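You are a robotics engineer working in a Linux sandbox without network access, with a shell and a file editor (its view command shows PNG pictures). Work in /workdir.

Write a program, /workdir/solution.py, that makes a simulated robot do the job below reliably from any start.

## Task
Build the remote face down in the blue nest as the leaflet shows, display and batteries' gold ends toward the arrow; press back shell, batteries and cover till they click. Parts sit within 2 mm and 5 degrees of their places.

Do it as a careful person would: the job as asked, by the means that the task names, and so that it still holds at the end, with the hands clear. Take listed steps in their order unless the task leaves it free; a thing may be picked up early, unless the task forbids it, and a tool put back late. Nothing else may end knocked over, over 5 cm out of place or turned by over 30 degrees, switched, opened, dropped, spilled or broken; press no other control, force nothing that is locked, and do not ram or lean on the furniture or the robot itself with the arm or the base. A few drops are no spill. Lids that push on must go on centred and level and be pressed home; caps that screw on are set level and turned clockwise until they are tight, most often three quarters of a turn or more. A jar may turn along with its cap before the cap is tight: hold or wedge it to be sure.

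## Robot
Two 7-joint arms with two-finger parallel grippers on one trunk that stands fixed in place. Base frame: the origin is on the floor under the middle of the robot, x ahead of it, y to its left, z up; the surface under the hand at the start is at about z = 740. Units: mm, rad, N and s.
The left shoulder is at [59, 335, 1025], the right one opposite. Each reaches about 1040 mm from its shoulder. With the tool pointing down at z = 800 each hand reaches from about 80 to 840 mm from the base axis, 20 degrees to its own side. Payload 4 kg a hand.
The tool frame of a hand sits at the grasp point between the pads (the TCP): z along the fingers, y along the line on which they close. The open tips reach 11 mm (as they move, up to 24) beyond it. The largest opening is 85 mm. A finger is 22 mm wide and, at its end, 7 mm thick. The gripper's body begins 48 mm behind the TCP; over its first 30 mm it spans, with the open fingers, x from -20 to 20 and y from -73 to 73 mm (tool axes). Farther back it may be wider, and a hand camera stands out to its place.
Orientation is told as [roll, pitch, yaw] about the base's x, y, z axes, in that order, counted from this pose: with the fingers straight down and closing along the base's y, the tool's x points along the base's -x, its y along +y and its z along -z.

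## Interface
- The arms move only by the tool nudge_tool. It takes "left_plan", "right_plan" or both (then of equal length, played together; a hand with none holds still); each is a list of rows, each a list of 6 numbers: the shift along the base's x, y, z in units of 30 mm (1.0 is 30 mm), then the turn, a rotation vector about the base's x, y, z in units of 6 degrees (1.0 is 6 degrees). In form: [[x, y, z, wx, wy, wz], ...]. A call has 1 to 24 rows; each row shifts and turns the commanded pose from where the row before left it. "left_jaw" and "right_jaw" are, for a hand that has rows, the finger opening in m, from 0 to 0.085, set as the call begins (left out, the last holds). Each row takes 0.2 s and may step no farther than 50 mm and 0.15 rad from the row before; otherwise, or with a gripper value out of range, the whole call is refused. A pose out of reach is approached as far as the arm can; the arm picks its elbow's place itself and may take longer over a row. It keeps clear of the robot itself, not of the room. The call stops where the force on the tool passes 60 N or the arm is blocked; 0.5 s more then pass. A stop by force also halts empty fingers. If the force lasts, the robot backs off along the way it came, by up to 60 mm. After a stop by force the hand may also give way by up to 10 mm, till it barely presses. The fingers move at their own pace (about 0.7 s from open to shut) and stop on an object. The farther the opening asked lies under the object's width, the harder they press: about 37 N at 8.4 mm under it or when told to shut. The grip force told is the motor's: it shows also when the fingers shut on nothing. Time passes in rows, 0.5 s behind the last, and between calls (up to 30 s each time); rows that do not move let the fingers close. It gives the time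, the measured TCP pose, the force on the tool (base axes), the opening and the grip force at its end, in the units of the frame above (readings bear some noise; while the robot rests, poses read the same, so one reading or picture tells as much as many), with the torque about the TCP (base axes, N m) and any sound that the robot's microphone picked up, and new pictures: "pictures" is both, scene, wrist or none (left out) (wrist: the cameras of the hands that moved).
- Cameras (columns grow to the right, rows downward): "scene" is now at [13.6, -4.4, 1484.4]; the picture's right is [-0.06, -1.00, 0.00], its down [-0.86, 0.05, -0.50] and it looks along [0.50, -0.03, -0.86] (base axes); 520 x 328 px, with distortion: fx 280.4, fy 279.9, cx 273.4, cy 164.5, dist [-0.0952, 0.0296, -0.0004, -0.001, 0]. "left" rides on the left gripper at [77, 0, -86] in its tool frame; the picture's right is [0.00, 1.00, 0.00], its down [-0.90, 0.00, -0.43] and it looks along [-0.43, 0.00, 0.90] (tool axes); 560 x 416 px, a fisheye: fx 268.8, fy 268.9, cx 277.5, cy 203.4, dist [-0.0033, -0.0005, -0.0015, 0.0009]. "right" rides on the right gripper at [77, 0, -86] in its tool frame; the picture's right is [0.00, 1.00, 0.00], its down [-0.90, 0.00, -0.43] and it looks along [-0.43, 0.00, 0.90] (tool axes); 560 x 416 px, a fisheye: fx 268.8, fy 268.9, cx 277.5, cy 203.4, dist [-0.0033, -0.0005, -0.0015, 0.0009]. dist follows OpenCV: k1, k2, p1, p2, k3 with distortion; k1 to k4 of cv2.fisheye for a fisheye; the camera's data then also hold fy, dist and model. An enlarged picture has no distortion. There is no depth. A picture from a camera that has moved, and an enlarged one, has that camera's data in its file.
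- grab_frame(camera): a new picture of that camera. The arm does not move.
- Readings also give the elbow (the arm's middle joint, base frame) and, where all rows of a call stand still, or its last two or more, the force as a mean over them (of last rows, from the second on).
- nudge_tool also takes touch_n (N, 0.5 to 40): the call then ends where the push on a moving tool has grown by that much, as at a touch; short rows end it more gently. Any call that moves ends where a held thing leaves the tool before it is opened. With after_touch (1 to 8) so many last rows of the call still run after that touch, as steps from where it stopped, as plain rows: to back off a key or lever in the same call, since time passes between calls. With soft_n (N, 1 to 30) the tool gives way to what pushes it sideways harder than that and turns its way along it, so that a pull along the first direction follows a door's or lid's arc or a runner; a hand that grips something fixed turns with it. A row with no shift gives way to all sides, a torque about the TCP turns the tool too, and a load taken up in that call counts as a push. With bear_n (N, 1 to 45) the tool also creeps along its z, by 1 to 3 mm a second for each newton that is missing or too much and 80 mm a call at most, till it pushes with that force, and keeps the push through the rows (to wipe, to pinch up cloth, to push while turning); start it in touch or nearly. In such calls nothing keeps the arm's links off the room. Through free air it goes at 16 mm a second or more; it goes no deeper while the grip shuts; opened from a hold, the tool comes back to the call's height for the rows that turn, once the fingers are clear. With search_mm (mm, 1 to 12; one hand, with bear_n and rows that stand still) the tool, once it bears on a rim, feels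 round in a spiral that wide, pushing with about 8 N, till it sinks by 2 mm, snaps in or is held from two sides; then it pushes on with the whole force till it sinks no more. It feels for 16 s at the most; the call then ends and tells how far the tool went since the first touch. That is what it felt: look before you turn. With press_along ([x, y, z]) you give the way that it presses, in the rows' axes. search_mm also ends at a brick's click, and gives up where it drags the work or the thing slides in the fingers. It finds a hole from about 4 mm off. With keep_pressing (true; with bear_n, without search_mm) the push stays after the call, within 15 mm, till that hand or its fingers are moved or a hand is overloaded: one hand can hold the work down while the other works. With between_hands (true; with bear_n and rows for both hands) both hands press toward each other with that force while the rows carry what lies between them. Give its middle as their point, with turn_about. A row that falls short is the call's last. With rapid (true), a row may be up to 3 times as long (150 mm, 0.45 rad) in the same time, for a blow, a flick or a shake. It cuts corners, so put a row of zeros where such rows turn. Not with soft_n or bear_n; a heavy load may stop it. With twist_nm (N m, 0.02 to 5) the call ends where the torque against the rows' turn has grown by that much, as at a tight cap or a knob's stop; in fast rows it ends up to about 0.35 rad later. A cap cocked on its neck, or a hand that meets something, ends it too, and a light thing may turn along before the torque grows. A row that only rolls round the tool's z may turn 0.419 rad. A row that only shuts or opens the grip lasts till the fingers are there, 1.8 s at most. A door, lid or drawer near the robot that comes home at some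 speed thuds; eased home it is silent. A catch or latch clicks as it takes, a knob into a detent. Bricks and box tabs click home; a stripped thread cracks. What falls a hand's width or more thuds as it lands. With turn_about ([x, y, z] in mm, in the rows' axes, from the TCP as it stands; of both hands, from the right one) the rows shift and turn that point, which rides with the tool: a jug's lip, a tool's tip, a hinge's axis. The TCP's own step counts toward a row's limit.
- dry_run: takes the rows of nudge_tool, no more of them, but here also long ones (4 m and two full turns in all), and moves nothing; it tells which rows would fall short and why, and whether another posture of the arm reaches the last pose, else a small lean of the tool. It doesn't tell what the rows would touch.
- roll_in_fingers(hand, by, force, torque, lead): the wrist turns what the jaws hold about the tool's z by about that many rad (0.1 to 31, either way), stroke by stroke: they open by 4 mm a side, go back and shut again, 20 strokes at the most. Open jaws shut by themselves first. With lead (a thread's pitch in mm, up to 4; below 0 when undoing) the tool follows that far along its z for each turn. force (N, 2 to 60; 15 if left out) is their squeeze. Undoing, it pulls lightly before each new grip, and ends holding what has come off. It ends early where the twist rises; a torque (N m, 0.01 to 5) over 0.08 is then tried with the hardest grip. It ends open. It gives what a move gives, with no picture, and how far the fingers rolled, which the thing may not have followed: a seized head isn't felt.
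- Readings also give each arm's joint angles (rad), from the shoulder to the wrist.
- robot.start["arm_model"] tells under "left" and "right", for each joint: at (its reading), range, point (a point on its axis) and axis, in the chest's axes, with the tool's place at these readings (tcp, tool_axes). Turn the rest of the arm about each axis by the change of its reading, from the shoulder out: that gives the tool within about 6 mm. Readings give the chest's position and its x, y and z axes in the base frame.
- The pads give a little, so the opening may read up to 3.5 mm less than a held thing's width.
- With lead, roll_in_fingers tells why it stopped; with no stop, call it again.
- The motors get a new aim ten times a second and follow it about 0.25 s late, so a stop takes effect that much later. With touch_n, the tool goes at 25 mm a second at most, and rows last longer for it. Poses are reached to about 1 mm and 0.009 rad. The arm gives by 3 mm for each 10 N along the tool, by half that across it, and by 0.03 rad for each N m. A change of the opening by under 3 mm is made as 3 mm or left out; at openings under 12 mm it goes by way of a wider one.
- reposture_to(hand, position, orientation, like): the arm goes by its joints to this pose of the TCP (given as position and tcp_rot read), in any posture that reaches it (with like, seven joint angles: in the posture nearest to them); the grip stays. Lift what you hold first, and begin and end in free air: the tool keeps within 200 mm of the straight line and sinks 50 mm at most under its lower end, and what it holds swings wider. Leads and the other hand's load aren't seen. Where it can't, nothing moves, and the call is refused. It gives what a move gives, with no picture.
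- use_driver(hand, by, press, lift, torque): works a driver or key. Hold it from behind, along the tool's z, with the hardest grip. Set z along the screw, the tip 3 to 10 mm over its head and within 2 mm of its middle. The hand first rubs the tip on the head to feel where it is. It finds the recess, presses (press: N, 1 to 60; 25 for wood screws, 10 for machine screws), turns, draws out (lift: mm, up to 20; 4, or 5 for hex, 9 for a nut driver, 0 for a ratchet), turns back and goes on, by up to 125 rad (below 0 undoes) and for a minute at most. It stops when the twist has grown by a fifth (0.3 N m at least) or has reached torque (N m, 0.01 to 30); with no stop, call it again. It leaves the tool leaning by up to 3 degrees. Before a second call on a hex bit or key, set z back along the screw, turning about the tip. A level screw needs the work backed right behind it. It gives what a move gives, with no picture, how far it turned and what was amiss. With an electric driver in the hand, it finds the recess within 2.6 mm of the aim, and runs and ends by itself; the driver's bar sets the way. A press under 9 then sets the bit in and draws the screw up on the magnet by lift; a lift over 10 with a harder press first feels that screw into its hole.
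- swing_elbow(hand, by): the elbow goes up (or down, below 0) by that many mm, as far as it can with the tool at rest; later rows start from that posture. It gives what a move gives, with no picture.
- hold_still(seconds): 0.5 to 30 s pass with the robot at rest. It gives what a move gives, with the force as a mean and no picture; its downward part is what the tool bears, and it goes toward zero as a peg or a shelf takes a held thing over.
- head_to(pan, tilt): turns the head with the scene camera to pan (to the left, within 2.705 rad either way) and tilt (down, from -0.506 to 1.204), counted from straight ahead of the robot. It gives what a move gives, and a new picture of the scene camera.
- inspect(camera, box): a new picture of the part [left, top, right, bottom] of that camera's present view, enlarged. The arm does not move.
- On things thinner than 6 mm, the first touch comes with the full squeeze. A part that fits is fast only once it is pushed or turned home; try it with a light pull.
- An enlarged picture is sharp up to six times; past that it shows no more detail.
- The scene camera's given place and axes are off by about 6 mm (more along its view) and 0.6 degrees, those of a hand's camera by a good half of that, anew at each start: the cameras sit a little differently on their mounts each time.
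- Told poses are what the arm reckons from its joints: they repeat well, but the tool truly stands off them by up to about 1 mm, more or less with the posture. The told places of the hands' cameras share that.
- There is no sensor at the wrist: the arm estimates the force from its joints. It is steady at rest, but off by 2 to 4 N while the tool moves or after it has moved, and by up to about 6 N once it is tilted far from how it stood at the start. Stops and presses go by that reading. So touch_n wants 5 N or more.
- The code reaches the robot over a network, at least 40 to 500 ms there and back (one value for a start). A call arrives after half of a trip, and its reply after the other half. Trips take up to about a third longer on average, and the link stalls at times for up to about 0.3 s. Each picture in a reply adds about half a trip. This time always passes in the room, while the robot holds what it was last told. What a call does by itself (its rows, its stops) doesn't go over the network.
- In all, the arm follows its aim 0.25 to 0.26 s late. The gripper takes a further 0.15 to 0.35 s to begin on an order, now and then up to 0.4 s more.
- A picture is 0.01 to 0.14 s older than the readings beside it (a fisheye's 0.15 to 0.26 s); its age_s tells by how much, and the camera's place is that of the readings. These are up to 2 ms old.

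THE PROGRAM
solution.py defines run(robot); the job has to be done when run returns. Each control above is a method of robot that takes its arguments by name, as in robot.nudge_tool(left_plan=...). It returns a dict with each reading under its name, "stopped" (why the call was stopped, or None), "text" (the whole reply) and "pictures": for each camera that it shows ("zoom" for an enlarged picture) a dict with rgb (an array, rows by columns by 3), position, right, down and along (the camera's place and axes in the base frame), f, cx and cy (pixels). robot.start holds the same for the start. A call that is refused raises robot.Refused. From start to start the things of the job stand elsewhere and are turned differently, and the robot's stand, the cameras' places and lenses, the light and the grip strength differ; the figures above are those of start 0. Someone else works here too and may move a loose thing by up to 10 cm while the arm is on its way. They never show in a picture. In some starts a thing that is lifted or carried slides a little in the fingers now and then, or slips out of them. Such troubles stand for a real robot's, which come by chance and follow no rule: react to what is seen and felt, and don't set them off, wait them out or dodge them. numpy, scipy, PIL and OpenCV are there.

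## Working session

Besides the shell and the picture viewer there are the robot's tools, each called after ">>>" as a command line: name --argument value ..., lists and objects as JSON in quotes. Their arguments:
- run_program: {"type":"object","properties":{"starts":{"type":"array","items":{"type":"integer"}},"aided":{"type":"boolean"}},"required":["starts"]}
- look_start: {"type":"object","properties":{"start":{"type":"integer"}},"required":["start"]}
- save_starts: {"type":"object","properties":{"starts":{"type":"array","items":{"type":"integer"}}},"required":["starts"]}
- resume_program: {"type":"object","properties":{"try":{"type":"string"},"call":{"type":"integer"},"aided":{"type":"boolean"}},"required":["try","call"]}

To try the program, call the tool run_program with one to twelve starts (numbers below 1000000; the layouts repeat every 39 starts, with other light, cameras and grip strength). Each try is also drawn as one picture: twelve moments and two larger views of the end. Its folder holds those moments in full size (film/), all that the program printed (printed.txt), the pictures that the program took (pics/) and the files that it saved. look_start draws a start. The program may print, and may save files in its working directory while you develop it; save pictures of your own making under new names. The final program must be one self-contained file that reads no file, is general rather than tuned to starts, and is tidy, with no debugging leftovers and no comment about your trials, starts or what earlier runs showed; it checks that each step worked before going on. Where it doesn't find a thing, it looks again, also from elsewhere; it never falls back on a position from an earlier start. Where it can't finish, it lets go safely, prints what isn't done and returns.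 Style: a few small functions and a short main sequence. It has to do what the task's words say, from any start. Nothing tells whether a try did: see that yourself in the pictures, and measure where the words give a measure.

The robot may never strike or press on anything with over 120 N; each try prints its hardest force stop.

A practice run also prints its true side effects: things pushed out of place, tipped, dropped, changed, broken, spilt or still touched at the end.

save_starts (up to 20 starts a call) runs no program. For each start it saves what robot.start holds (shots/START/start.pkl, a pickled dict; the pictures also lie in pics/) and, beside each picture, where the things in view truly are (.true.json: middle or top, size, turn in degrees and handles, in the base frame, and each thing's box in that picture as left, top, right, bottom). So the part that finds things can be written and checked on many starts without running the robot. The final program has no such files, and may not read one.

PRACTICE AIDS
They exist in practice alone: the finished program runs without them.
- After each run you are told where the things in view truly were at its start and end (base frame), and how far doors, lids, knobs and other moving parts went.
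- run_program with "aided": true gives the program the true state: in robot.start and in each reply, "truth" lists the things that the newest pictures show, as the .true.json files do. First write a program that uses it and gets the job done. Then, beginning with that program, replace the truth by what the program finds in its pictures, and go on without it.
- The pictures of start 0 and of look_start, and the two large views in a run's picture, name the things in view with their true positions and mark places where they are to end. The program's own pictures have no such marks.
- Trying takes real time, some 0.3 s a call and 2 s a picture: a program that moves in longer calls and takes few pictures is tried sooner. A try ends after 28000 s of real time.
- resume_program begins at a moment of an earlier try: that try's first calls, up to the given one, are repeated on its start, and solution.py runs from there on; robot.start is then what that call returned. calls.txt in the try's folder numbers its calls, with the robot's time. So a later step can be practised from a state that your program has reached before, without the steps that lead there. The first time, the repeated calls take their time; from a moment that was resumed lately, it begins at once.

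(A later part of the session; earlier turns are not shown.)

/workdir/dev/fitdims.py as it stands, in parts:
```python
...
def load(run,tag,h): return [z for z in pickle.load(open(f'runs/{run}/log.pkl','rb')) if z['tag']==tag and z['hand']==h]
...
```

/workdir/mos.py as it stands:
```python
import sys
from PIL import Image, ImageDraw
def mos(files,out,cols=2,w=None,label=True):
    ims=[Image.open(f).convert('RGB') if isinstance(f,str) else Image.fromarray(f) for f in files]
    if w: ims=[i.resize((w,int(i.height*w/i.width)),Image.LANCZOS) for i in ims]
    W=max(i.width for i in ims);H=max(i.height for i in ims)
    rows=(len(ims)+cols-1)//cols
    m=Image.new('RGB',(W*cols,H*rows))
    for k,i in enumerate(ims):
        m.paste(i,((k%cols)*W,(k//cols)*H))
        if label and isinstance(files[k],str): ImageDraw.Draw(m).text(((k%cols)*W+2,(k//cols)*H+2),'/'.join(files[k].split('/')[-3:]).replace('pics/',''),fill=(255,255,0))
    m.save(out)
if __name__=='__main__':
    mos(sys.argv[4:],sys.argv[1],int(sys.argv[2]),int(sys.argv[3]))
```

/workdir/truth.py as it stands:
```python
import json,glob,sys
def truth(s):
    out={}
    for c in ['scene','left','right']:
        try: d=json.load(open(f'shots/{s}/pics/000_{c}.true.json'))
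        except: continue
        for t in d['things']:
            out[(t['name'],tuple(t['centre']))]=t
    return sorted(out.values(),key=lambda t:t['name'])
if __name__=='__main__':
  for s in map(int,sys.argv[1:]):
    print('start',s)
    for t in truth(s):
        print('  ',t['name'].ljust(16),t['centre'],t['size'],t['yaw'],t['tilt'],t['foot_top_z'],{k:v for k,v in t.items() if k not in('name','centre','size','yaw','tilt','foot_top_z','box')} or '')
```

```bash
cd /workdir && python -c "
import pickle,sys
sys.path.insert(0,'dev')
from mos import mos
import numpy as np
for r in ['006_start2','007_start0','008_start14','008_start15','011_start0']:
    L=pickle.load(open(f'runs/{r}/log.pkl','rb'))
    print(r,[(i,z['tag'],z['hand'][0]) if isinstance(z,dict) else None for i,z in enumerate(L)])
L=pickle.load(open('runs/007_start0/log.pkl','rb'))
mos([z['rgb'] for z in L if z['tag'].startswith('leaf')][:6],'/tmp/m.png',3)
"
```

```text
006_start2 [(0, 'front shell', 'l'), (1, 'display', 'l'), (2, 'rubber keypad', 'l'), (3, 'circuit board', 'l'), (4, 'back shell', 'r'), (5, 'battery cover', 'r'), (6, 'infrared window', 'r'), (7, 'small battery', 'r')]
007_start0 [(0, 'key', 'l'), (1, 'key', 'l'), (2, 'key', 'l'), (3, 'key', 'l'), (4, 'key', 'l'), (5, 'key', 'l'), (6, 'key', 'l'), (7, 'key', 'l'), (8, 'key', 'l'), (9, 'key', 'l'), (10, 'nest', 'l'), (11, 'nest', 'l'), (12, 'nest', 'l'), (13, 'nest', 'l'), (14, 'nest', 'l'), (15, 'nest', 'l'), (16, 'key', 'r'), (17, 'key', 'r'), (18, 'key', 'r'), (19, 'key', 'r'), (20, 'key', 'r'), (21, 'key', 'r'), (22, 'key', 'r'), (23, 'key', 'r'), (24, 'key', 'r'), (25, 'key', 'r'), (26, 'nest', 'r'), (27, 'nest', 'r'), (28, 'nest', 'r'), (29, 'nest', 'r'), (30, 'nest', 'r'), (31, 'nest', 'r'), (32, 'leaf', 'l'), (33, 'leaf', 'l'), (34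, 'leaf', 'l'), (35, 'leaf', 'l')]
008_start14 [(0, 'key', 'l'), (1, 'key', 'l'), (2, 'front', 'l'), (3, 'front', 'l'), (4, 'front', 'l'), (5, 'front', 'l'), (6, 'display', 'l'), (7, 'display', 'l'), (8, 'back', 'l'), (9, 'back', 'l'), (10, 'back', 'l'), (11, 'back', 'l'), (12, 'key', 'l'), (13, 'key', 'l'), (14, 'front', 'l'), (15, 'front', 'l'), (16, 'front', 'l'), (17, 'front', 'l'), (18, 'display', 'l'), (19, 'back', 'l'), (20, 'back', 'l'), (21, 'back', 'l'), (22, 'back', 'l'), (23, 'key', 'l'), (24, 'key', 'l'), (25, 'front', 'l'), (26, 'front', 'l'), (27, 'front', 'l'), (28, 'front', 'l'), (29, 'display', 'l'), (30, 'back', 'l'), (31, 'back', 'l'), (32, 'back', 'l'), (33, 'back', 'l'), (34, 'key', 'l'), (35, 'key', 'l'), (36, 'front', 'l'), (37, 'front', 'l'), (38, 'front', 'l'), (39, 'front', 'l'), (40, 'display', 'l'), (41, 'back', 'l'), (42, 'back', 'l'), (43, 'back', 'l'), (44, 'back', 'l')]
008_start15 [(0, 'key', 'l'), (1, 'key', 'l'), (2, 'pcb', 'l'), (3, 'pcb', 'l'), (4, 'pcb', 'l'), (5, 'pcb', 'l'), (6, 'back', 'l'), (7, 'back', 'l'), (8, 'back', 'l'), (9, 'back', 'l'), (10, 'key', 'l'), (11, 'pcb', 'l'), (12, 'pcb', 'l'), (13, 'pcb', 'l'), (14, 'pcb', 'l'), (15, 'back', 'l'), (16, 'back', 'l'), (17, 'back', 'l'), (18, 'back', 'l'), (19, 'key', 'l'), (20, 'pcb', 'l'), (21, 'pcb', 'l'), (22, 'pcb', 'l'), (23, 'pcb', 'l'), (24, 'back', 'l'), (25, 'back', 'l'), (26, 'back', 'l'), (27, 'back', 'l'), (28, 'key', 'l'), (29, 'pcb', 'l'), (30, 'pcb', 'l'), (31, 'pcb', 'l'), (32, 'pcb', 'l'), (33, 'back', 'l'), (34, 'back', 'l'), (35, 'back', 'l'), (36, 'back', 'l'), (37, 'key', 'r'), (38, 'key', 'r'), (39, 'cover', 'r'), (40, 'cover', 'r'), (41, 'bat', 'r'), (42, 'bat', 'r'), (43, 'ir', 'r'), (44, 'ir', 'r'), (45, 'key', 'r'), (46, 'cover', 'r'), (47, 'cover', 'r'),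 (48, 'bat', 'r'), (49, 'ir', 'r'), (50, 'key', 'r'), (51, 'cover', 'r'), (52, 'cover', 'r'), (53, 'bat', 'r'), (54, 'ir', 'r'), (55, 'key', 'r'), (56, 'cover', 'r'), (57, 'cover', 'r'), (58, 'bat', 'r'), (59, 'ir', 'r')]
011_start0 [(0, 'go', 'l'), (1, 'still', 'l'), (2, 'side.15', 'l'), (3, 'side.15', 'l'), (4, 'side.15', 'l'), (5, 'side.15', 'l'), (6, 'side.15', 'l'), (7, 'side.15', 'l'), (8, 'side.15', 'l'), (9, 'back.15', 'l'), (10, 'back.15', 'l'), (11, 'back.15', 'l'), (12, 'back.15', 'l'), (13, 'back.15', 'l'), (14, 'back.15', 'l'), (15, 'back.15', 'l'), (16, 'turn.1', 'l'), (17, 'turn.1', 'l'), (18, 'turn.1', 'l'), (19, 'turn.1', 'l'), (20, 'turn-.1', 'l'), (21, 'turn-.1', 'l'), (22, 'turn-.1', 'l'), (23, 'touch', 'l'), (24, 'touch', 'l'), (25, 'touch', 'l'), (26, 'slow', 'l'), (27, 'slow', 'l'), (28, 'off', 'l'), (29, 'ret', 'l'), (30, 'still', 'l'), (31, 'off', 'l'), (32, 'ret', 'l'), (33, 'still', 'l'), (34, 'off', 'l'), (35, 'ret', 'l'), (36, 'still', 'l'), (37, 'off', 'l'), (38, 'ret', 'l'), (39, 'still', 'l'), (40, 'off', 'l'), (41, 'ret', 'l'), (42, 'still', 'l')]
```

View /tmp/m.png

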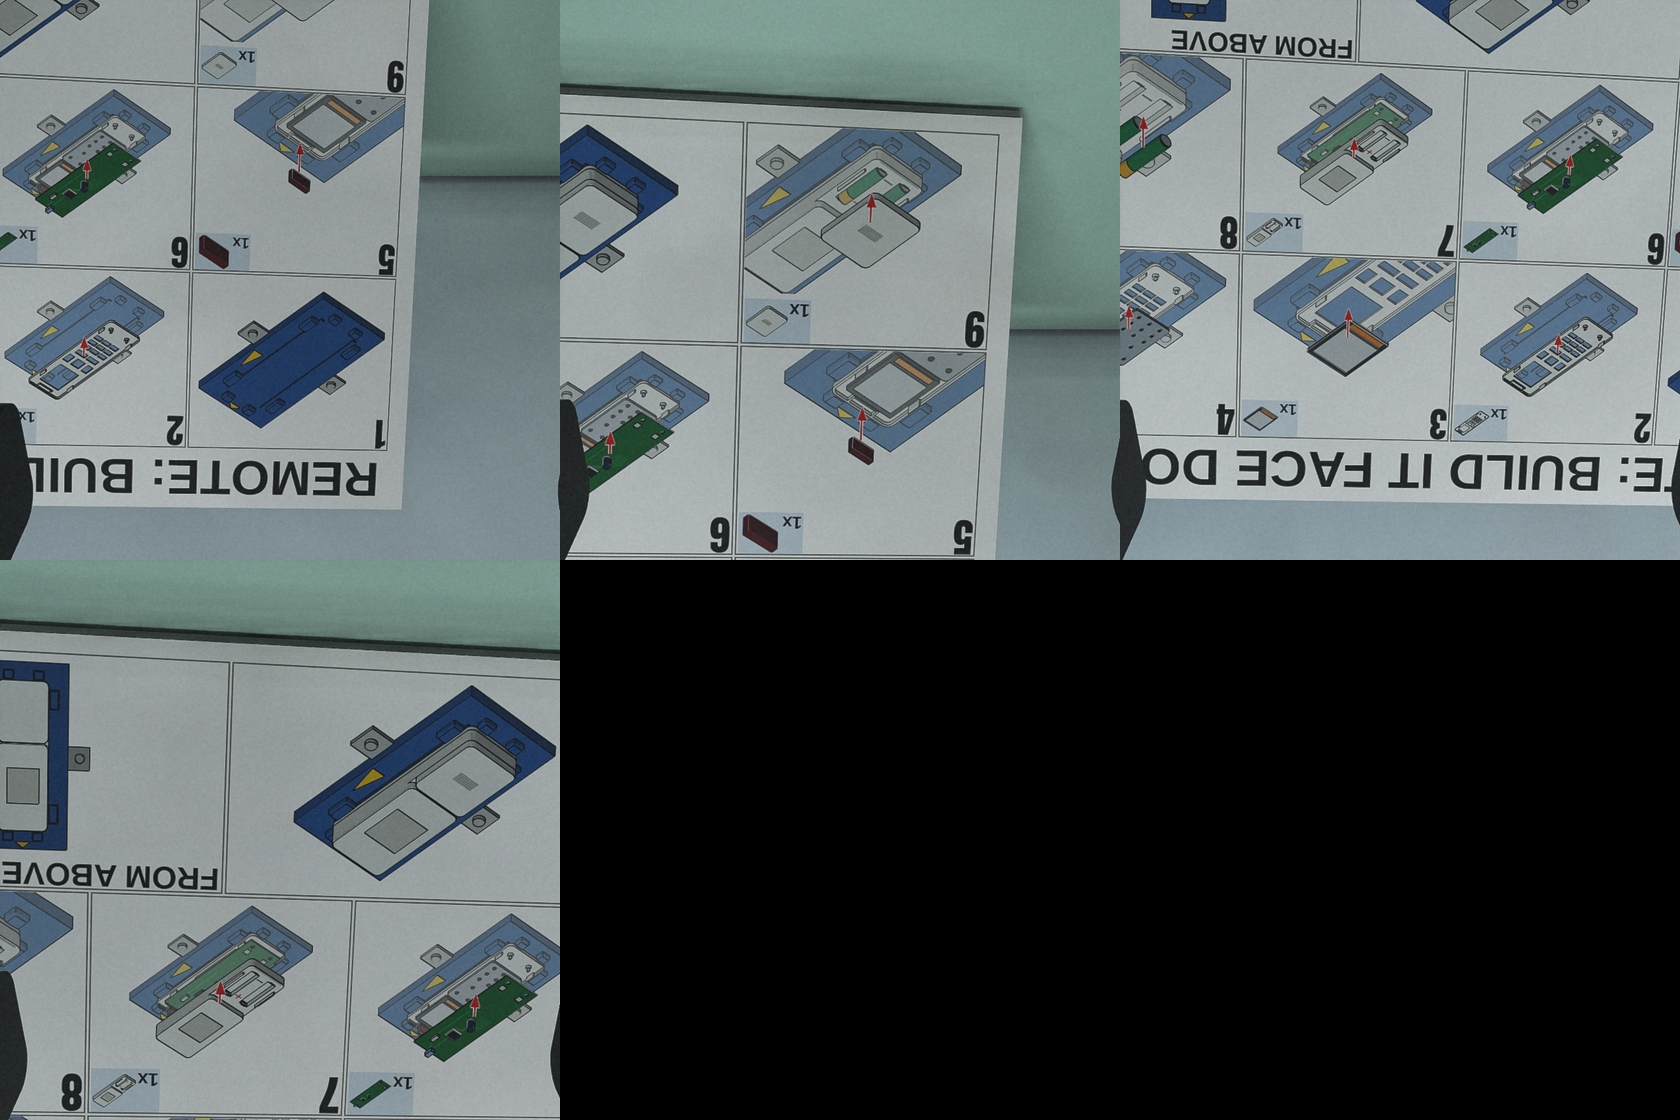

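```bash
cd /workdir && python -c "
import pickle,sys
sys.path.insert(0,'dev')
from mos import mos
import numpy as np
L=pickle.load(open('runs/006_start2/log.pkl','rb'))
N=pickle.load(open('runs/007_start0/log.pkl','rb'))
def g(z): return np.clip(z['rgb']*(235/np.percentile(z['rgb'],99.5)),0,255).astype(np.uint8)
mos([g(z) for z in L]+[g(N[10])],'/tmp/m.png',3)
"
```

```text
(no output)
```

View /tmp/m.png

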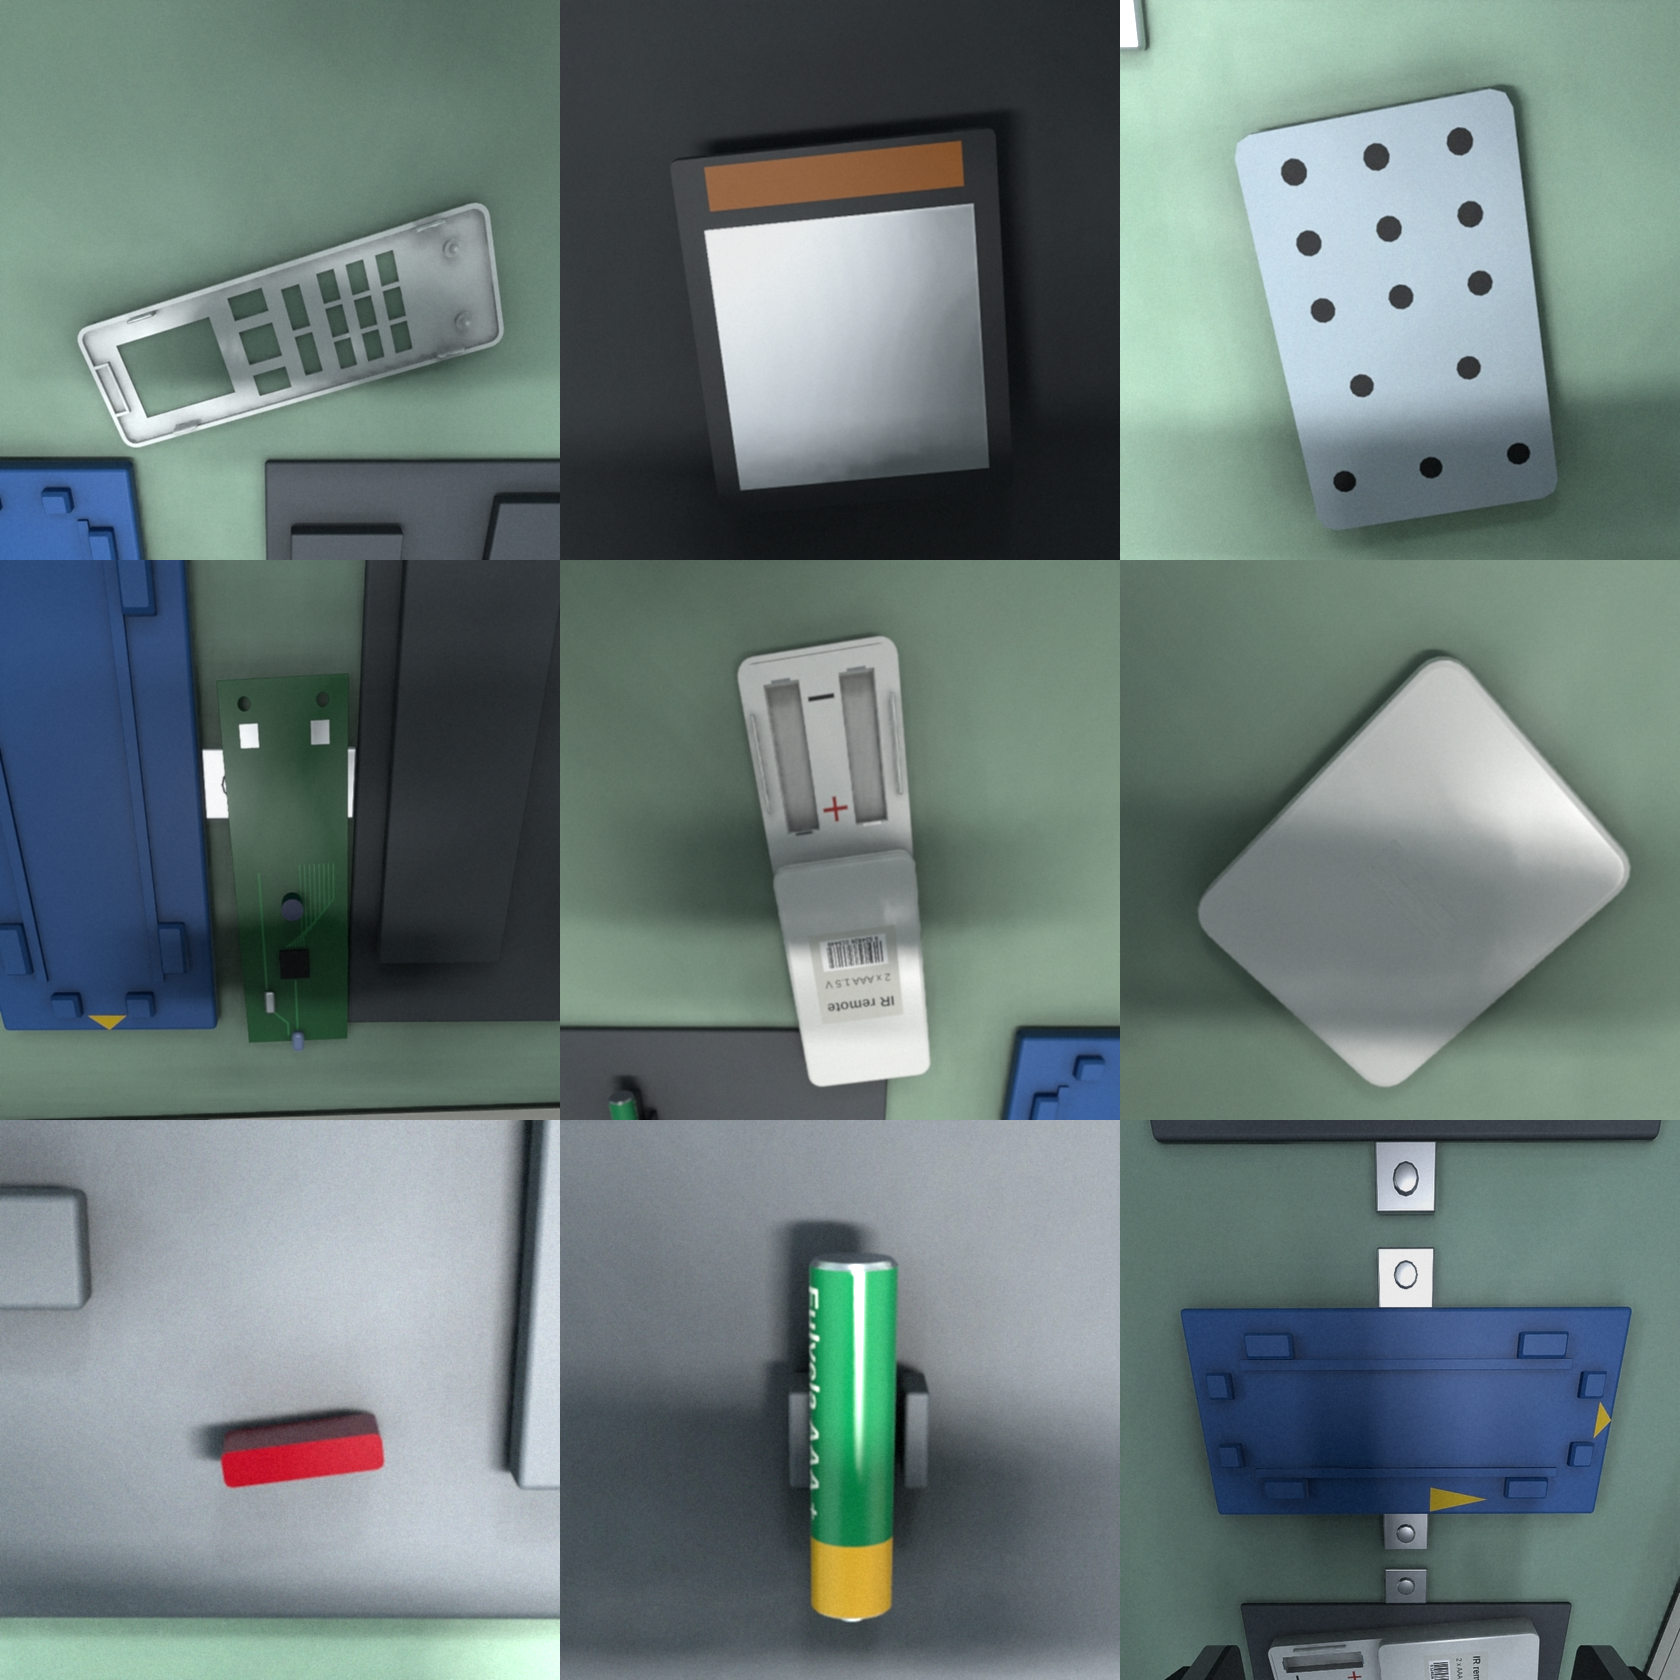

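```bash
cd /workdir && cat > /tmp/reach.py <<'E'
import sys; sys.path.insert(0,'/workdir')
from truth import truth
import numpy as np, pickle
for s in range(39):
    T=truth(s); b=[t for t in T if t['name']=='small battery']
    b1=max(b,key=lambda t:t['centre'][1]); n=np.array(b1['centre'][:2])+[48,215.7]
    st=pickle.load(open(f'shots/{s}/start.pkl','rb'))
    L=np.array([60,330]);R=np.array([60,-330])
    d=lambda p:(int(np.linalg.norm(p-L)),int(np.linalg.norm(p-R)))
    o=f"{s:2d} nest {n.round()} mid{d(n)} ir{d(n+[72,0])} bat{d(n+[-46,0])} | "
    for t in T:
        if t['name']=='leaflet': continue
        a=d(np.array(t['centre'][:2]))
        o+=t['name'].split()[0][:3]+('LR' if max(a)<725 else 'L' if a[0]<725 else 'R' if a[1]<725 else f'!{a}')+' '
    print(o, st['chest position'], st['left_joint angles'][6],st['right_joint angles'][6])
E
python /tmp/reach.py
```

```text
 0 nest [675.  60.] mid(671, 728) ir(738, 789) bat(629, 689) | bacR batR cirL disL froL infR rubLR smaR smaR  [0.0, -0.1, 1024.9] 2.625 2.601
 1 nest [625.  60.] mid(626, 686) ir(691, 746) bat(585, 649) | bacLR batR cirLR disL froL infR rubLR smaLR smaR  [-0.0, 0.0, 1024.9] 2.475 2.44
 2 nest [625.  10.] mid(649, 659) ir(712, 721) bat(609, 620) | bacLR batR cirL disL froLR infR rubL smaR smaR  [-0.0, 0.1, 1024.6] 2.599 2.611
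 3 nest [625. 110.] mid(606, 715) ir(674, 774) bat(563, 680) | bacLR batR cirL disL froL infLR rubLR smaLR smaR  [-0.1, -0.2, 1024.8] 2.829 2.47
 4 nest [625.  60.] mid(626, 686) ir(691, 746) bat(585, 649) | bacLR batLR cirL disL froL infR rubL smaLR smaR  [0.1, -0.0, 1024.7] 2.616 2.592
 5 nest [675. -90.] mid(744, 660) ir(805, 727) bat(707, 617) | bacLR batR cirL disL froL infR rubR smaR smaR  [-0.0, 0.0, 1024.8] 2.534 2.611
 6 nest [675.  10.] mid(693, 702) ir(757, 766) bat(652, 662) | bacLR batR cirLR disL froL infR rubL smaR smaR  [0.1, 0.0, 1025.0] 2.601 2.459
 7 nest [625.  60.] mid(626, 686) ir(691, 746) bat(585, 649) | bacLR batLR cirL disL froL infR rubLR smaLR smaR  [-0.0, 0.1, 1024.8] 2.583 2.506
 8 nest [625.  60.] mid(626, 686) ir(691, 746) bat(585, 649) | bacLR bat!(939, 729) cirL disL froL infR rubLR smaLR smaR  [-0.0, -0.1, 1024.9] 2.524 2.353
 9 nest [625.  10.] mid(649, 659) ir(712, 721) bat(609, 620) | bacLR batR cirL disL froL infR rubL smaR smaR  [-0.1, 0.0, 1024.7] 2.63 2.386
10 nest [675.  60.] mid(671, 728) ir(738, 789) bat(629, 689) | bacR batR cirL disL froL infR rubLR smaR smaR  [-0.1, 0.1, 1024.6] 2.557 2.393
11 nest [625.  60.] mid(626, 686) ir(691, 746) bat(585, 649) | bacLR batLR cirL disL froLR infR rubL smaLR smaR  [0.0, 0.2, 1024.7] 2.307 2.487
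12 nest [625.  60.] mid(626, 686) ir(691, 746) bat(585, 649) | bacLR batLR cirL disL froR infR rubLR smaLR smaR  [-0.0, 0.0, 1024.8] 2.599 2.541
13 nest [675.  60.] mid(671, 728) ir(738, 789) bat(629, 689) | bacLR batR cirL disL froL infR rubL smaR smaR  [0.0, -0.2, 1024.8] 2.52 2.466
14 nest [725. 110.] mid(700, 797) ir(769, 858) bat(657, 759) | bacLR batL cirL disL froL infR rubLR smaR smaR  [-0.2, 0.0, 1024.8] -2.731 2.499
15 nest [675.  10.] mid(693, 702) ir(757, 766) bat(652, 662) | bacLR batLR cirLR disL froL infR rubL smaR smaR  [-0.1, 0.0, 1024.8] 2.567 2.449
16 nest [625. 110.] mid(606, 715) ir(674, 774) bat(563, 680) | bacLR batLR cirL disL froL infR rubLR smaLR smaR  [-0.1, 0.1, 1024.8] 2.784 2.482
17 nest [625. -40.] mid(675, 634) ir(736, 699) bat(637, 594) | bacR batR cirLR disL froL infR rubLR smaR smaR  [-0.2, -0.2, 1025.0] 2.468 2.321
18 nest [675. 110.] mid(653, 756) ir(721, 815) bat(610, 719) | bacR batLR cirL disL froLR infR rubL smaLR smaR  [-0.1, -0.1, 1024.6] -2.67 2.51
19 nest [675.  10.] mid(693, 702) ir(757, 766) bat(652, 662) | bacLR batR cirL disL froL infR rubL smaR smaR  [-0.1, -0.1, 1024.9] 2.574 2.445
20 nest [725.  60.] mid(717, 770) ir(785, 833) bat(675, 731) | bacLR batR cirL disL froL infR rubL smaR smaR  [-0.1, 0.1, 1024.8] 2.658 2.594
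21 nest [625.  60.] mid(626, 686) ir(691, 746) bat(585, 649) | bacLR batR cirLR disL froL infR rubL smaLR smaR  [0.0, 0.1, 1024.8] 2.524 2.492
22 nest [675. 110.] mid(653, 756) ir(721, 815) bat(610, 719) | bacLR bat!(959, 854) cirL disL froLR rubL smaLR smaR  [-0.3, -0.0, 1024.8] 2.243 2.45
23 nest [625. -40.] mid(675, 634) ir(736, 699) bat(637, 594) | bacR batLR cirL disL froLR infR rubL smaR smaR  [0.2, -0.1, 1025.0] 2.429 2.627
24 nest [675. 110.] mid(653, 756) ir(721, 815) bat(610, 719) | bacLR batL cirL disL froL infR rubL smaLR smaR  [0.1, 0.0, 1024.6] -2.911 2.498
25 nest [675.  10.] mid(693, 702) ir(757, 766) bat(652, 662) | bacLR batLR cirL disL froL infR rubLR smaR smaR  [-0.1, -0.2, 1024.8] 2.571 2.555
26 nest [625. 160.] mid(590, 747) ir(659, 803) bat(546, 713) | bacLR batR cirL disL froLR infLR rubL smaLR smaLR  [-0.1, 0.0, 1024.8] 2.417 2.487
27 nest [625. 160.] mid(590, 747) ir(659, 803) bat(546, 713) | bacLR batL cirL disL froLR infLR rubL smaLR smaLR  [-0.0, -0.1, 1024.9] 2.515 2.468
28 nest [625.  10.] mid(649, 659) ir(712, 721) bat(609, 620) | bacR batR cirL disL froL infR rubLR smaR smaR  [-0.0, -0.2, 1024.8] 2.531 2.478
29 nest [675. 110.] mid(653, 756) ir(721, 815) bat(610, 719) | bacLR bat!(899, 737) cirL disL froL infLR rubL smaLR smaR  [0.1, 0.0, 1024.8] 2.426 2.503
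30 nest [625.  60.] mid(626, 686) ir(691, 746) bat(585, 649) | bacLR batLR cirL disL froLR infR rubLR smaLR smaR  [-0.1, -0.0, 1024.8] 2.656 2.475
31 nest [625.  10.] mid(649, 659) ir(712, 721) bat(609, 620) | bacLR bat!(768, 739) cirL disL froLR infR rubL smaR smaR  [0.1, -0.1, 1024.7] 2.538 2.48
32 nest [675. 110.] mid(653, 756) ir(721, 815) bat(610, 719) | bacLR batLR cirLR disL froL infLR rubLR smaLR smaR  [0.0, 0.0, 1024.7] 2.662 2.478
33 nest [725. 110.] mid(700, 797) ir(769, 858) bat(657, 759) | bacR batLR cirL disL froL infR rubL smaR smaR  [0.1, -0.1, 1024.8] -2.824 2.424
34 nest [675. 160.] mid(638, 786) ir(707, 843) bat(593, 750) | bacL batLR cirL disL froLR infR rubL smaLR smaR  [-0.1, -0.0, 1024.8] 2.534 2.452
35 nest [625. 160.] mid(590, 747) ir(659, 803) bat(546, 713) | bacLR batR cirL disL froL infLR rubLR smaLR smaLR  [-0.1, -0.0, 1024.7] 2.702 2.468
36 nest [625.  60.] mid(626, 686) ir(691, 746) bat(585, 649) | bacLR batLR cirL disL froL infR rubLR smaLR smaR  [0.0, -0.0, 1024.8] 2.543 2.487
37 nest [675. 160.] mid(638, 786) ir(707, 843) bat(593, 750) | bacLR batL cirL disL froL infR rubLR smaLR smaR  [-0.2, 0.1, 1024.9] 2.496 2.375
38 nest [625.  60.] mid(626, 686) ir(691, 746) bat(585, 649) | bacLR batLR cirL disL froLR infR rubLR smaLR smaR  [-0.1, 0.0, 1025.0] 2.55 2.457
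```

```bash
cd /workdir
cat > dev/arm0.py <<'E'
import pickle
import numpy as np
from scipy.spatial.transform import Rotation as Rot

TABLE = 740.0
def pose(x=0, y=0, z=0, yaw=0, pitch=0, roll=0):
    T = np.eye(4)
    T[:3, :3] = Rot.from_euler('xyz', [roll, pitch, yaw], degrees=True).as_matrix()
    T[:3, 3] = x, y, z
    return T
inv = np.linalg.inv
def moved(T, P):
    return np.asarray(P, float) @ T[:3, :3].T + T[:3, 3]
def six(T):
    return np.r_[T[:3, 3], Rot.from_matrix(T[:3, :3]).as_euler('xyz', degrees=True)[::-1]]
def tip(width):
    t = np.arcsin((width - 11) / 115)
    return 11 + 57.5 * (np.cos(t) - 0.7654)
LOG = []
class Arm:
    def __init__(self, robot, name):
        self.robot, self.name = robot, name
        self.side = 1 if name == 'left' else -1
        self.shoulder = np.array([60.0, 330.0 * self.side, 1025.0])
        self.read(robot.start)
        self.aim = self.pose.copy()
    def read(self, reply):
        self.reply = reply
        self.pose = pose(*reply[self.name + '_position'], *np.degrees(reply[self.name + '_tcp_rot'])[::-1])
        self.width = reply[self.name + '_grip_width']
        self.force = np.array(reply[self.name + '_wrist_force'])
        return reply
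    def heading(self, T):
        wrist = moved(T, [0, 0, 309.5]) - self.shoulder
        bearing = np.degrees(np.arctan2(wrist[1], wrist[0]))
        return bearing, (self.side * (six(T)[3] - bearing) + 15) % 360 - 15
    def stretch(self, T):
        return np.linalg.norm(moved(T, [0, 0, 309.5]) - self.shoulder)
    def reaches(self, T):
        return 300 < self.stretch(T) < 725 and 12 < self.heading(T)[1] < 315
    def rows(self, T, step=45.0):
        a, b = six(self.aim), six(T)
        for v, U in ((a, self.aim), (b, T)):
            bearing, turn = self.heading(U)
            v[3] = bearing + self.side * turn
        n = int(np.ceil(max(np.linalg.norm(b[:3] - a[:3]) / step, np.linalg.norm(b[3:] - a[3:]) / 7.5, 1e-6)))
        way = [pose(*(a + (b - a) * i / n)) for i in range(n + 1)]
        return [[*(Q[:3, 3] - P[:3, 3]) / 30, *Rot.from_matrix(Q[:3, :3] @ P[:3, :3].T).as_rotvec(degrees=True) / 6] for P, Q in zip(way, way[1:])]
    def move(self, T=None, jaw=None, step=45.0, rest=0, **more):
        T = self.aim if T is None else T
        rows = self.rows(T, step) + [[0.0] * 6] * rest
        if jaw is not None:
            more[self.name + '_jaw'] = float(np.clip(jaw, 0, 85)) / 1000
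        self.aim = T.copy()
        for i in range(0, len(rows), 24):
            reply = self.read(self.robot.nudge_tool(**{self.name + '_plan': rows[i:i + 24]}, **more))
            if reply['stopped']:
                self.aim = self.pose.copy()
                break
        return reply
    def say(s, tag=''):
        r = s.reply; h = s.name
        print(tag, 't', r['time'], six(s.pose).round(1), 'F', r[h+'_wrist_force'], 'T', r[h+'_wrist_torque'], 'w', r[h+'_grip_width'], r[h+'_finger_force'], 'q7', r[h+'_joint angles'][6], r['stopped'] or '',
              [l for l in r['text'].split('\n') if ':' not in l or 'sound' in l or 'hear' in l or 'click' in l] or '')
    def zoom(s, pt, size, tag=''):
        ax = s.pose[:3, :3] @ np.array([[0, 1, 0], [.9026, 0, .4305], [.4305, 0, -.9026]]).T
        v = ax.T @ (np.array(pt) - moved(s.pose, [-77, 0, 86])); r = np.hypot(v[0], v[1]); th = np.arctan2(r, v[2])
        k = s.robot.start['pictures'].get(s.name) or dict(f=268.8, cx=277.5, cy=203.4)
        half = max(47, 269 * np.arctan(size / 2 / np.linalg.norm(v)))
        u = k['cx'] + k['f'] * th * v[0] / max(r, 1e-9); w = k['cy'] + k['f'] * th * v[1] / max(r, 1e-9)
        o = s.robot.inspect(camera=s.name, box=[int(max(0, u - half)), int(max(0, w - half)), int(min(560, u + half)), int(min(416, w + half))])
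        z = dict(o['pictures']['zoom']); z.update(tag=tag, hand=s.name, H=s.pose.copy(), truth=o.get('truth'), jaw=s.width)
        LOG.append(z); return z
def save(): pickle.dump(LOG, open('log.pkl', 'wb'))
def things(reply, name): return [t for t in reply['truth'] if t['name'] == name]
def tpose(t, flip=0):
    return pose(*t['centre'][:2], t['foot_top_z'][0], t['yaw'] + 90 + flip)
def up(T, d): return pose(z=d) @ T
def tr(reply, name):
    for t in things(reply, name): print('     truth', name, t['centre'], t['yaw'], t['tilt'], t['foot_top_z'])
np.set_printoptions(suppress=True, linewidth=200, precision=2)
E
cat dev/arm0.py - > solution.py <<'E'
def carry(a, name, P, G, W, D, open_by=8, squeeze=4, last=8, rel=6):
    """P part pose, G fingertip-centre pose in part frame, W width, D target pose"""
    G = G @ pose(z=tip(W))
    if not (a.reaches(P @ G) and a.reaches(D @ G)):
        G = G @ pose(yaw=180)
    print('==', name, a.heading(P @ G), a.stretch(P @ G), a.heading(D @ G), a.stretch(D @ G))
    a.move(pose(z=max(0, 860 - a.aim[2, 3])) @ a.aim)
    a.move(up(P @ G, 70), jaw=W + open_by)
    a.move(up(P @ G, 8), rest=2)
    a.move(P @ G, step=3, touch_n=6); a.say('down')
    a.zoom(moved(a.pose, [0, 0, -22]), 170, name + ' pre')
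    a.move(jaw=max(0, W - squeeze), rest=5); a.say('shut')
    a.move(up(P @ G, 70), step=15, rest=2); a.say('lift')
    z = a.zoom(moved(a.pose, [0, 0, -22]), 170, name + ' held'); tr(z, name)
    a.move(up(D @ G, 70)); a.move(up(D @ G, last), step=20, rest=3); a.say('hover')
    z = a.zoom(moved(a.pose, [0, 0, -22]), 170, name + ' hover'); tr(z, name)
    a.move(up(D @ G, -3), step=1.5, touch_n=6); a.say('set')
    z = a.zoom(moved(a.pose, [0, 0, -22]), 170, name + ' set'); tr(z, name)
    a.move(jaw=W + rel, rest=4); a.say('open')
    a.move(up(a.aim, 30), step=10, rest=2)
    z = a.zoom(D[:3, 3], 170, name + ' done'); tr(z, name)
    return G
def run(robot):
    L, R = Arm(robot, 'left'), Arm(robot, 'right')
    S = robot.start
    b = max(things(S, 'small battery'), key=lambda t: t['centre'][1])
    N = pose(b['centre'][0] + 48, b['centre'][1] + 215.7, 752)
    try:
        R.move(pose(400, -420, 950, -40))
        carry(L, 'front shell', tpose(things(S, 'front shell')[0]), pose(-10, 0, 1.0), 50.6, N)
        carry(L, 'display', tpose(things(S, 'display')[0]), pose(-13, 0, 2.8), 38, N @ pose(45.5, 0, 0))
        carry(L, 'rubber keypad', tpose(things(S, 'rubber keypad')[0]), pose(0, 0, 4.2), 42.5, N @ pose(-13.1, 0, 0))
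    finally: save()
E
python -c "import solution"
```

```text
(no output)
```

>>> run_program --starts '[2]' --aided true

```text
start 2: the program ran to its end; ended at 85 s after 52 calls; force stops 0; side effects: none; picture: runs/015_start2/film.png
truly, at the start (base frame, mm): front shell middle [478.0, 120.0, 744.0], turned -163.0 degrees; rubber keypad middle [678.0, 401.0, 743.0], turned -80.0 degrees; display middle [674.0, 221.0, 754.0], turned -84.0 degrees; circuit board middle [662.0, 87.0, 751.0], turned -88.0 degrees; infrared window middle [697.0, -254.0, 749.0], turned -82.0 degrees; back shell middle [469.0, -110.0, 751.0], turned -82.0 degrees; small battery middle [577.0, -206.0, 757.0], turned -90.0 degrees; small battery middle [577.0, -281.0, 757.0], turned -90.0 degrees; battery cover middle [475.0, -338.0, 743.0], turned -136.0 degrees; leaflet middle [865.0, 55.0, 873.0], turned -88.0 degrees
truly, at the end (base frame, mm): front shell middle [479.0, 121.0, 744.0], turned -163.0 degrees; rubber keypad middle [678.0, 401.0, 743.0], turned -80.0 degrees; display middle [673.0, 221.0, 754.0], turned -84.0 degrees; circuit board middle [662.0, 87.0, 751.0], turned -88.0 degrees; infrared window middle [697.0, -254.0, 749.0], turned -82.0 degrees; back shell middle [469.0, -110.0, 751.0], turned -82.0 degrees; small battery middle [577.0, -206.0, 757.0], turned -90.0 degrees; small battery middle [577.0, -281.0, 757.0], turned -90.0 degrees; battery cover middle [475.0, -338.0, 743.0], turned -136.0 degrees; leaflet middle [865.0, 55.0, 873.0], turned -88.0 degrees
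 -163.0 0 [740.0, 748.0]
open t 34.7 [617.3   9.9 773.4   0.1   0.   -0.1] F [-0.4, 0.5, 2.0] T [0.15, -0.06, 0.12] w 57.1 0.1 q7 2.299  
     truth front shell [479.0, 121.0, 744.0] -163.0 0 [740.0, 748.0]
== display (np.float64(-10.403841549425247), np.float64(16.40384154942525)) 614.2738142682928 (np.float64(-28.19428794787827), np.float64(28.194287947878266)) 680.7826178513047
down t 41.6 [660.9 219.7 776.7   6.    0.    0. ] F [0.8, -1.4, 0.8] T [0.31, 0.06, 0.03] w 46.1 0.1 q7 2.491  
shut t 43.8 [661.7 219.7 779.3   6.   -0.4   0. ] F [0.4, -1.9, 2.6] T [0.36, 0.05, 0.09] w 33.7 0.0 q7 2.489  
lift t 45.8 [661.  219.5 847.3   6.   -0.2   0. ] F [0.6, -1.0, -2.4] T [0.31, 0.09, -0.02] w 34.0 0.1 q7 2.522  
     truth display [673.0, 221.0, 754.0] -84.0 0 [752.0, 756.0]
hover t 49.5 [657.5   9.5 785.6   0.1   0.    0.2] F [-0.4, -0.9, -1.2] T [0.24, 0.04, 0.22] w 33.7 0.0 q7 2.41  
     truth display [673.0, 221.0, 754.0] -84.0 0 [752.0, 756.0]
set t 51.9 [657.8   9.3 774.8   0.1   0.    0.2] F [-0.9, 0.4, 2.9] T [0.09, 0.1, 0.15] w 34.0 0.2 q7 2.409  
     truth display [673.0, 221.0, 754.0] -84.0 0 [752.0, 756.0]
open t 54.0 [657.9   9.2 774.    0.1   0.    0.2] F [-0.2, 0.0, 1.4] T [0.1, 0.08, 0.18] w 44.0 0.0 q7 2.409  
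     truth display [673.0, 221.0, 754.0] -84.0 0 [752.0, 756.0]
== rubber keypad (np.float64(6.553791212563023), np.float64(183.44620878743697)) 624.1514391639449 (np.float64(-30.129111982378355), np.float64(210.12911198237836)) 641.2125140447422
down t 65.7 [ 678.4  401.6  765.9 -170.2    0.     0.3] F [-0.6, 0.1, 1.5] T [0.04, -0.14, 0.02] w 50.8 0.1 q7 -0.026  
shut t 72.4 [ 678.7  401.6  768.4 -170.2    0.1    0.2] F [-1.4, -0.3, 2.7] T [0.1, -0.09, -0.07] w 39.3 0.6 q7 -0.028  
lift t 74.4 [ 678.4  401.5  836.  -170.2    0.1    0.3] F [-0.6, 0.0, -1.4] T [0.15, -0.12, -0.07] w 38.8 0.1 q7 -0.03  
     truth rubber keypad [678.0, 401.0, 743.0] -80.0 0 [740.0, 746.0]
hover t 79.0 [ 612.4    9.7  786.1 -180.     0.1    0.2] F [-1.5, -0.1, 0.9] T [0.18, -0.19, 0.07] w 38.8 0.0 q7 -0.51  
     truth rubber keypad [678.0, 401.0, 743.0] -80.0 0 [740.0, 746.0]
set t 81.3 [ 612.8   10.   774.5 -180.     0.1    0.2] F [-0.7, -0.7, 1.1] T [0.25, 0.03, -0.05] w 38.8 0.0 q7 -0.508  
     truth rubber keypad [678.0, 401.0, 743.0] -80.0 0 [740.0, 746.0]
open t 83.4 [ 612.8    9.9  774.5 -180.     0.1    0.2] F [-0.5, -0.6, 0.5] T [0.24, 0.03, -0.05] w 48.8 0.0 q7 -0.508  
     truth rubber keypad [678.0, 401.0, 743.0] -80.0 0 [740.0, 746.0]
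```

```bash
cd /workdir && head -12 runs/015_start2/printed.txt; head -20 runs/015_start2/calls.txt | cut -c1-400; cat > show.py <<'E'
import pickle,sys
import numpy as np, cv2
from mos import mos
run=sys.argv[1]; L=pickle.load(open(f'runs/{run}/log.pkl','rb'))
cols=int(sys.argv[2]); w=int(sys.argv[3])
sel=sys.argv[4:]
def g(i,z):
    im=np.clip(z['rgb']*(235/np.percentile(z['rgb'],99.5)),0,255).astype(np.uint8).copy()
    cv2.putText(im,f"{i} {z.get('tag','')}",(4,20),0,0.7,(255,255,0),2); return im
idx=[]
for s in sel:
    if ':' in s: a,b=s.split(':'); idx+=list(range(len(L)))[int(a or 0):int(b) if b else None]
    elif s.lstrip('-').isdigit(): idx.append(int(s))
    else: idx+=[i for i,z in enumerate(L) if s in z.get('tag','')]
mos([g(i,L[i]) for i in idx or range(len(L))],'/tmp/m.png',cols,w)
E
python show.py 015_start2 5 330 0:15
```

```text
== front shell (np.float64(-25.775517806711246), np.float64(312.77551780671126)) 463.2742440295033 (np.float64(-29.989980016201926), np.float64(29.989980016201926)) 643.4564264725263
down t 14.4 [476.5 131.4 762.8 -72.7  -0.1  -0. ] F [-1.2, -0.5, 0.4] T [0.16, -0.21, 0.14] w 58.5 0.1 q7 -1.81  
shut t 16.7 [477.7 131.  764.9 -72.7   0.    0.2] F [0.3, -0.5, 3.9] T [0.18, 0.06, 0.06] w 47.6 0.7 q7 -1.817  
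lift t 18.7 [476.5 131.2 832.8 -72.7   0.2   0.2] F [0.9, -0.4, -0.7] T [0.21, 0.13, 0.05] w 47.3 0.0 q7 -1.892  
     truth front shell [479.0, 121.0, 744.0] -163.0 0 [740.0, 748.0]
hover t 29.9 [617.3  10.3 782.7   0.1   0.   -0.1] F [-1.0, -0.4, -0.6] T [0.28, -0.08, 0.1] w 47.3 0.1 q7 2.302  
     truth front shell [479.0, 121.0, 744.0] -163.0 0 [740.0, 748.0]
set t 32.6 [617.3   9.9 773.3   0.1   0.   -0.1] F [-0.4, 0.6, 2.8] T [0.17, -0.07, 0.1] w 47.3 0.0 q7 2.299 stopped in row 8 (left hand): the force on the tool changed by as much as was asked; the commanded pose now lies on the row's line, as far along as the tool got 
     truth front shell [479.0, 121.0, 744.0] -163.0 0 [740.0, 748.0]
open t 34.7 [617.3   9.9 773.4   0.1   0.   -0.1] F [-0.4, 0.5, 2.0] T [0.15, -0.06, 0.12] w 57.1 0.1 q7 2.299  
     truth front shell [479.0, 121.0, 744.0] -163.0 0 [740.0, 748.0]
== display (np.float64(-10.403841549425247), np.float64(16.40384154942525)) 614.2738142682928 (np.float64(-28.19428794787827), np.float64(28.194287947878266)) 680.7826178513047
1 2.0 s nudge_tool
2 2.8 s nudge_tool
3 8.2 s nudge_tool
4 11.8 s nudge_tool
5 13.2 s nudge_tool
6 14.4 s nudge_tool
7 14.5 s inspect
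8 16.7 s nudge_tool
9 18.7 s nudge_tool
10 18.8 s inspect
11 24.3 s nudge_tool
12 27.9 s nudge_tool
13 29.9 s nudge_tool
14 30.0 s inspect
15 32.6 s nudge_tool
16 32.7 s inspect
17 34.7 s nudge_tool
18 36.3 s nudge_tool
19 36.4 s inspect
20 37.5 s nudge_tool
```

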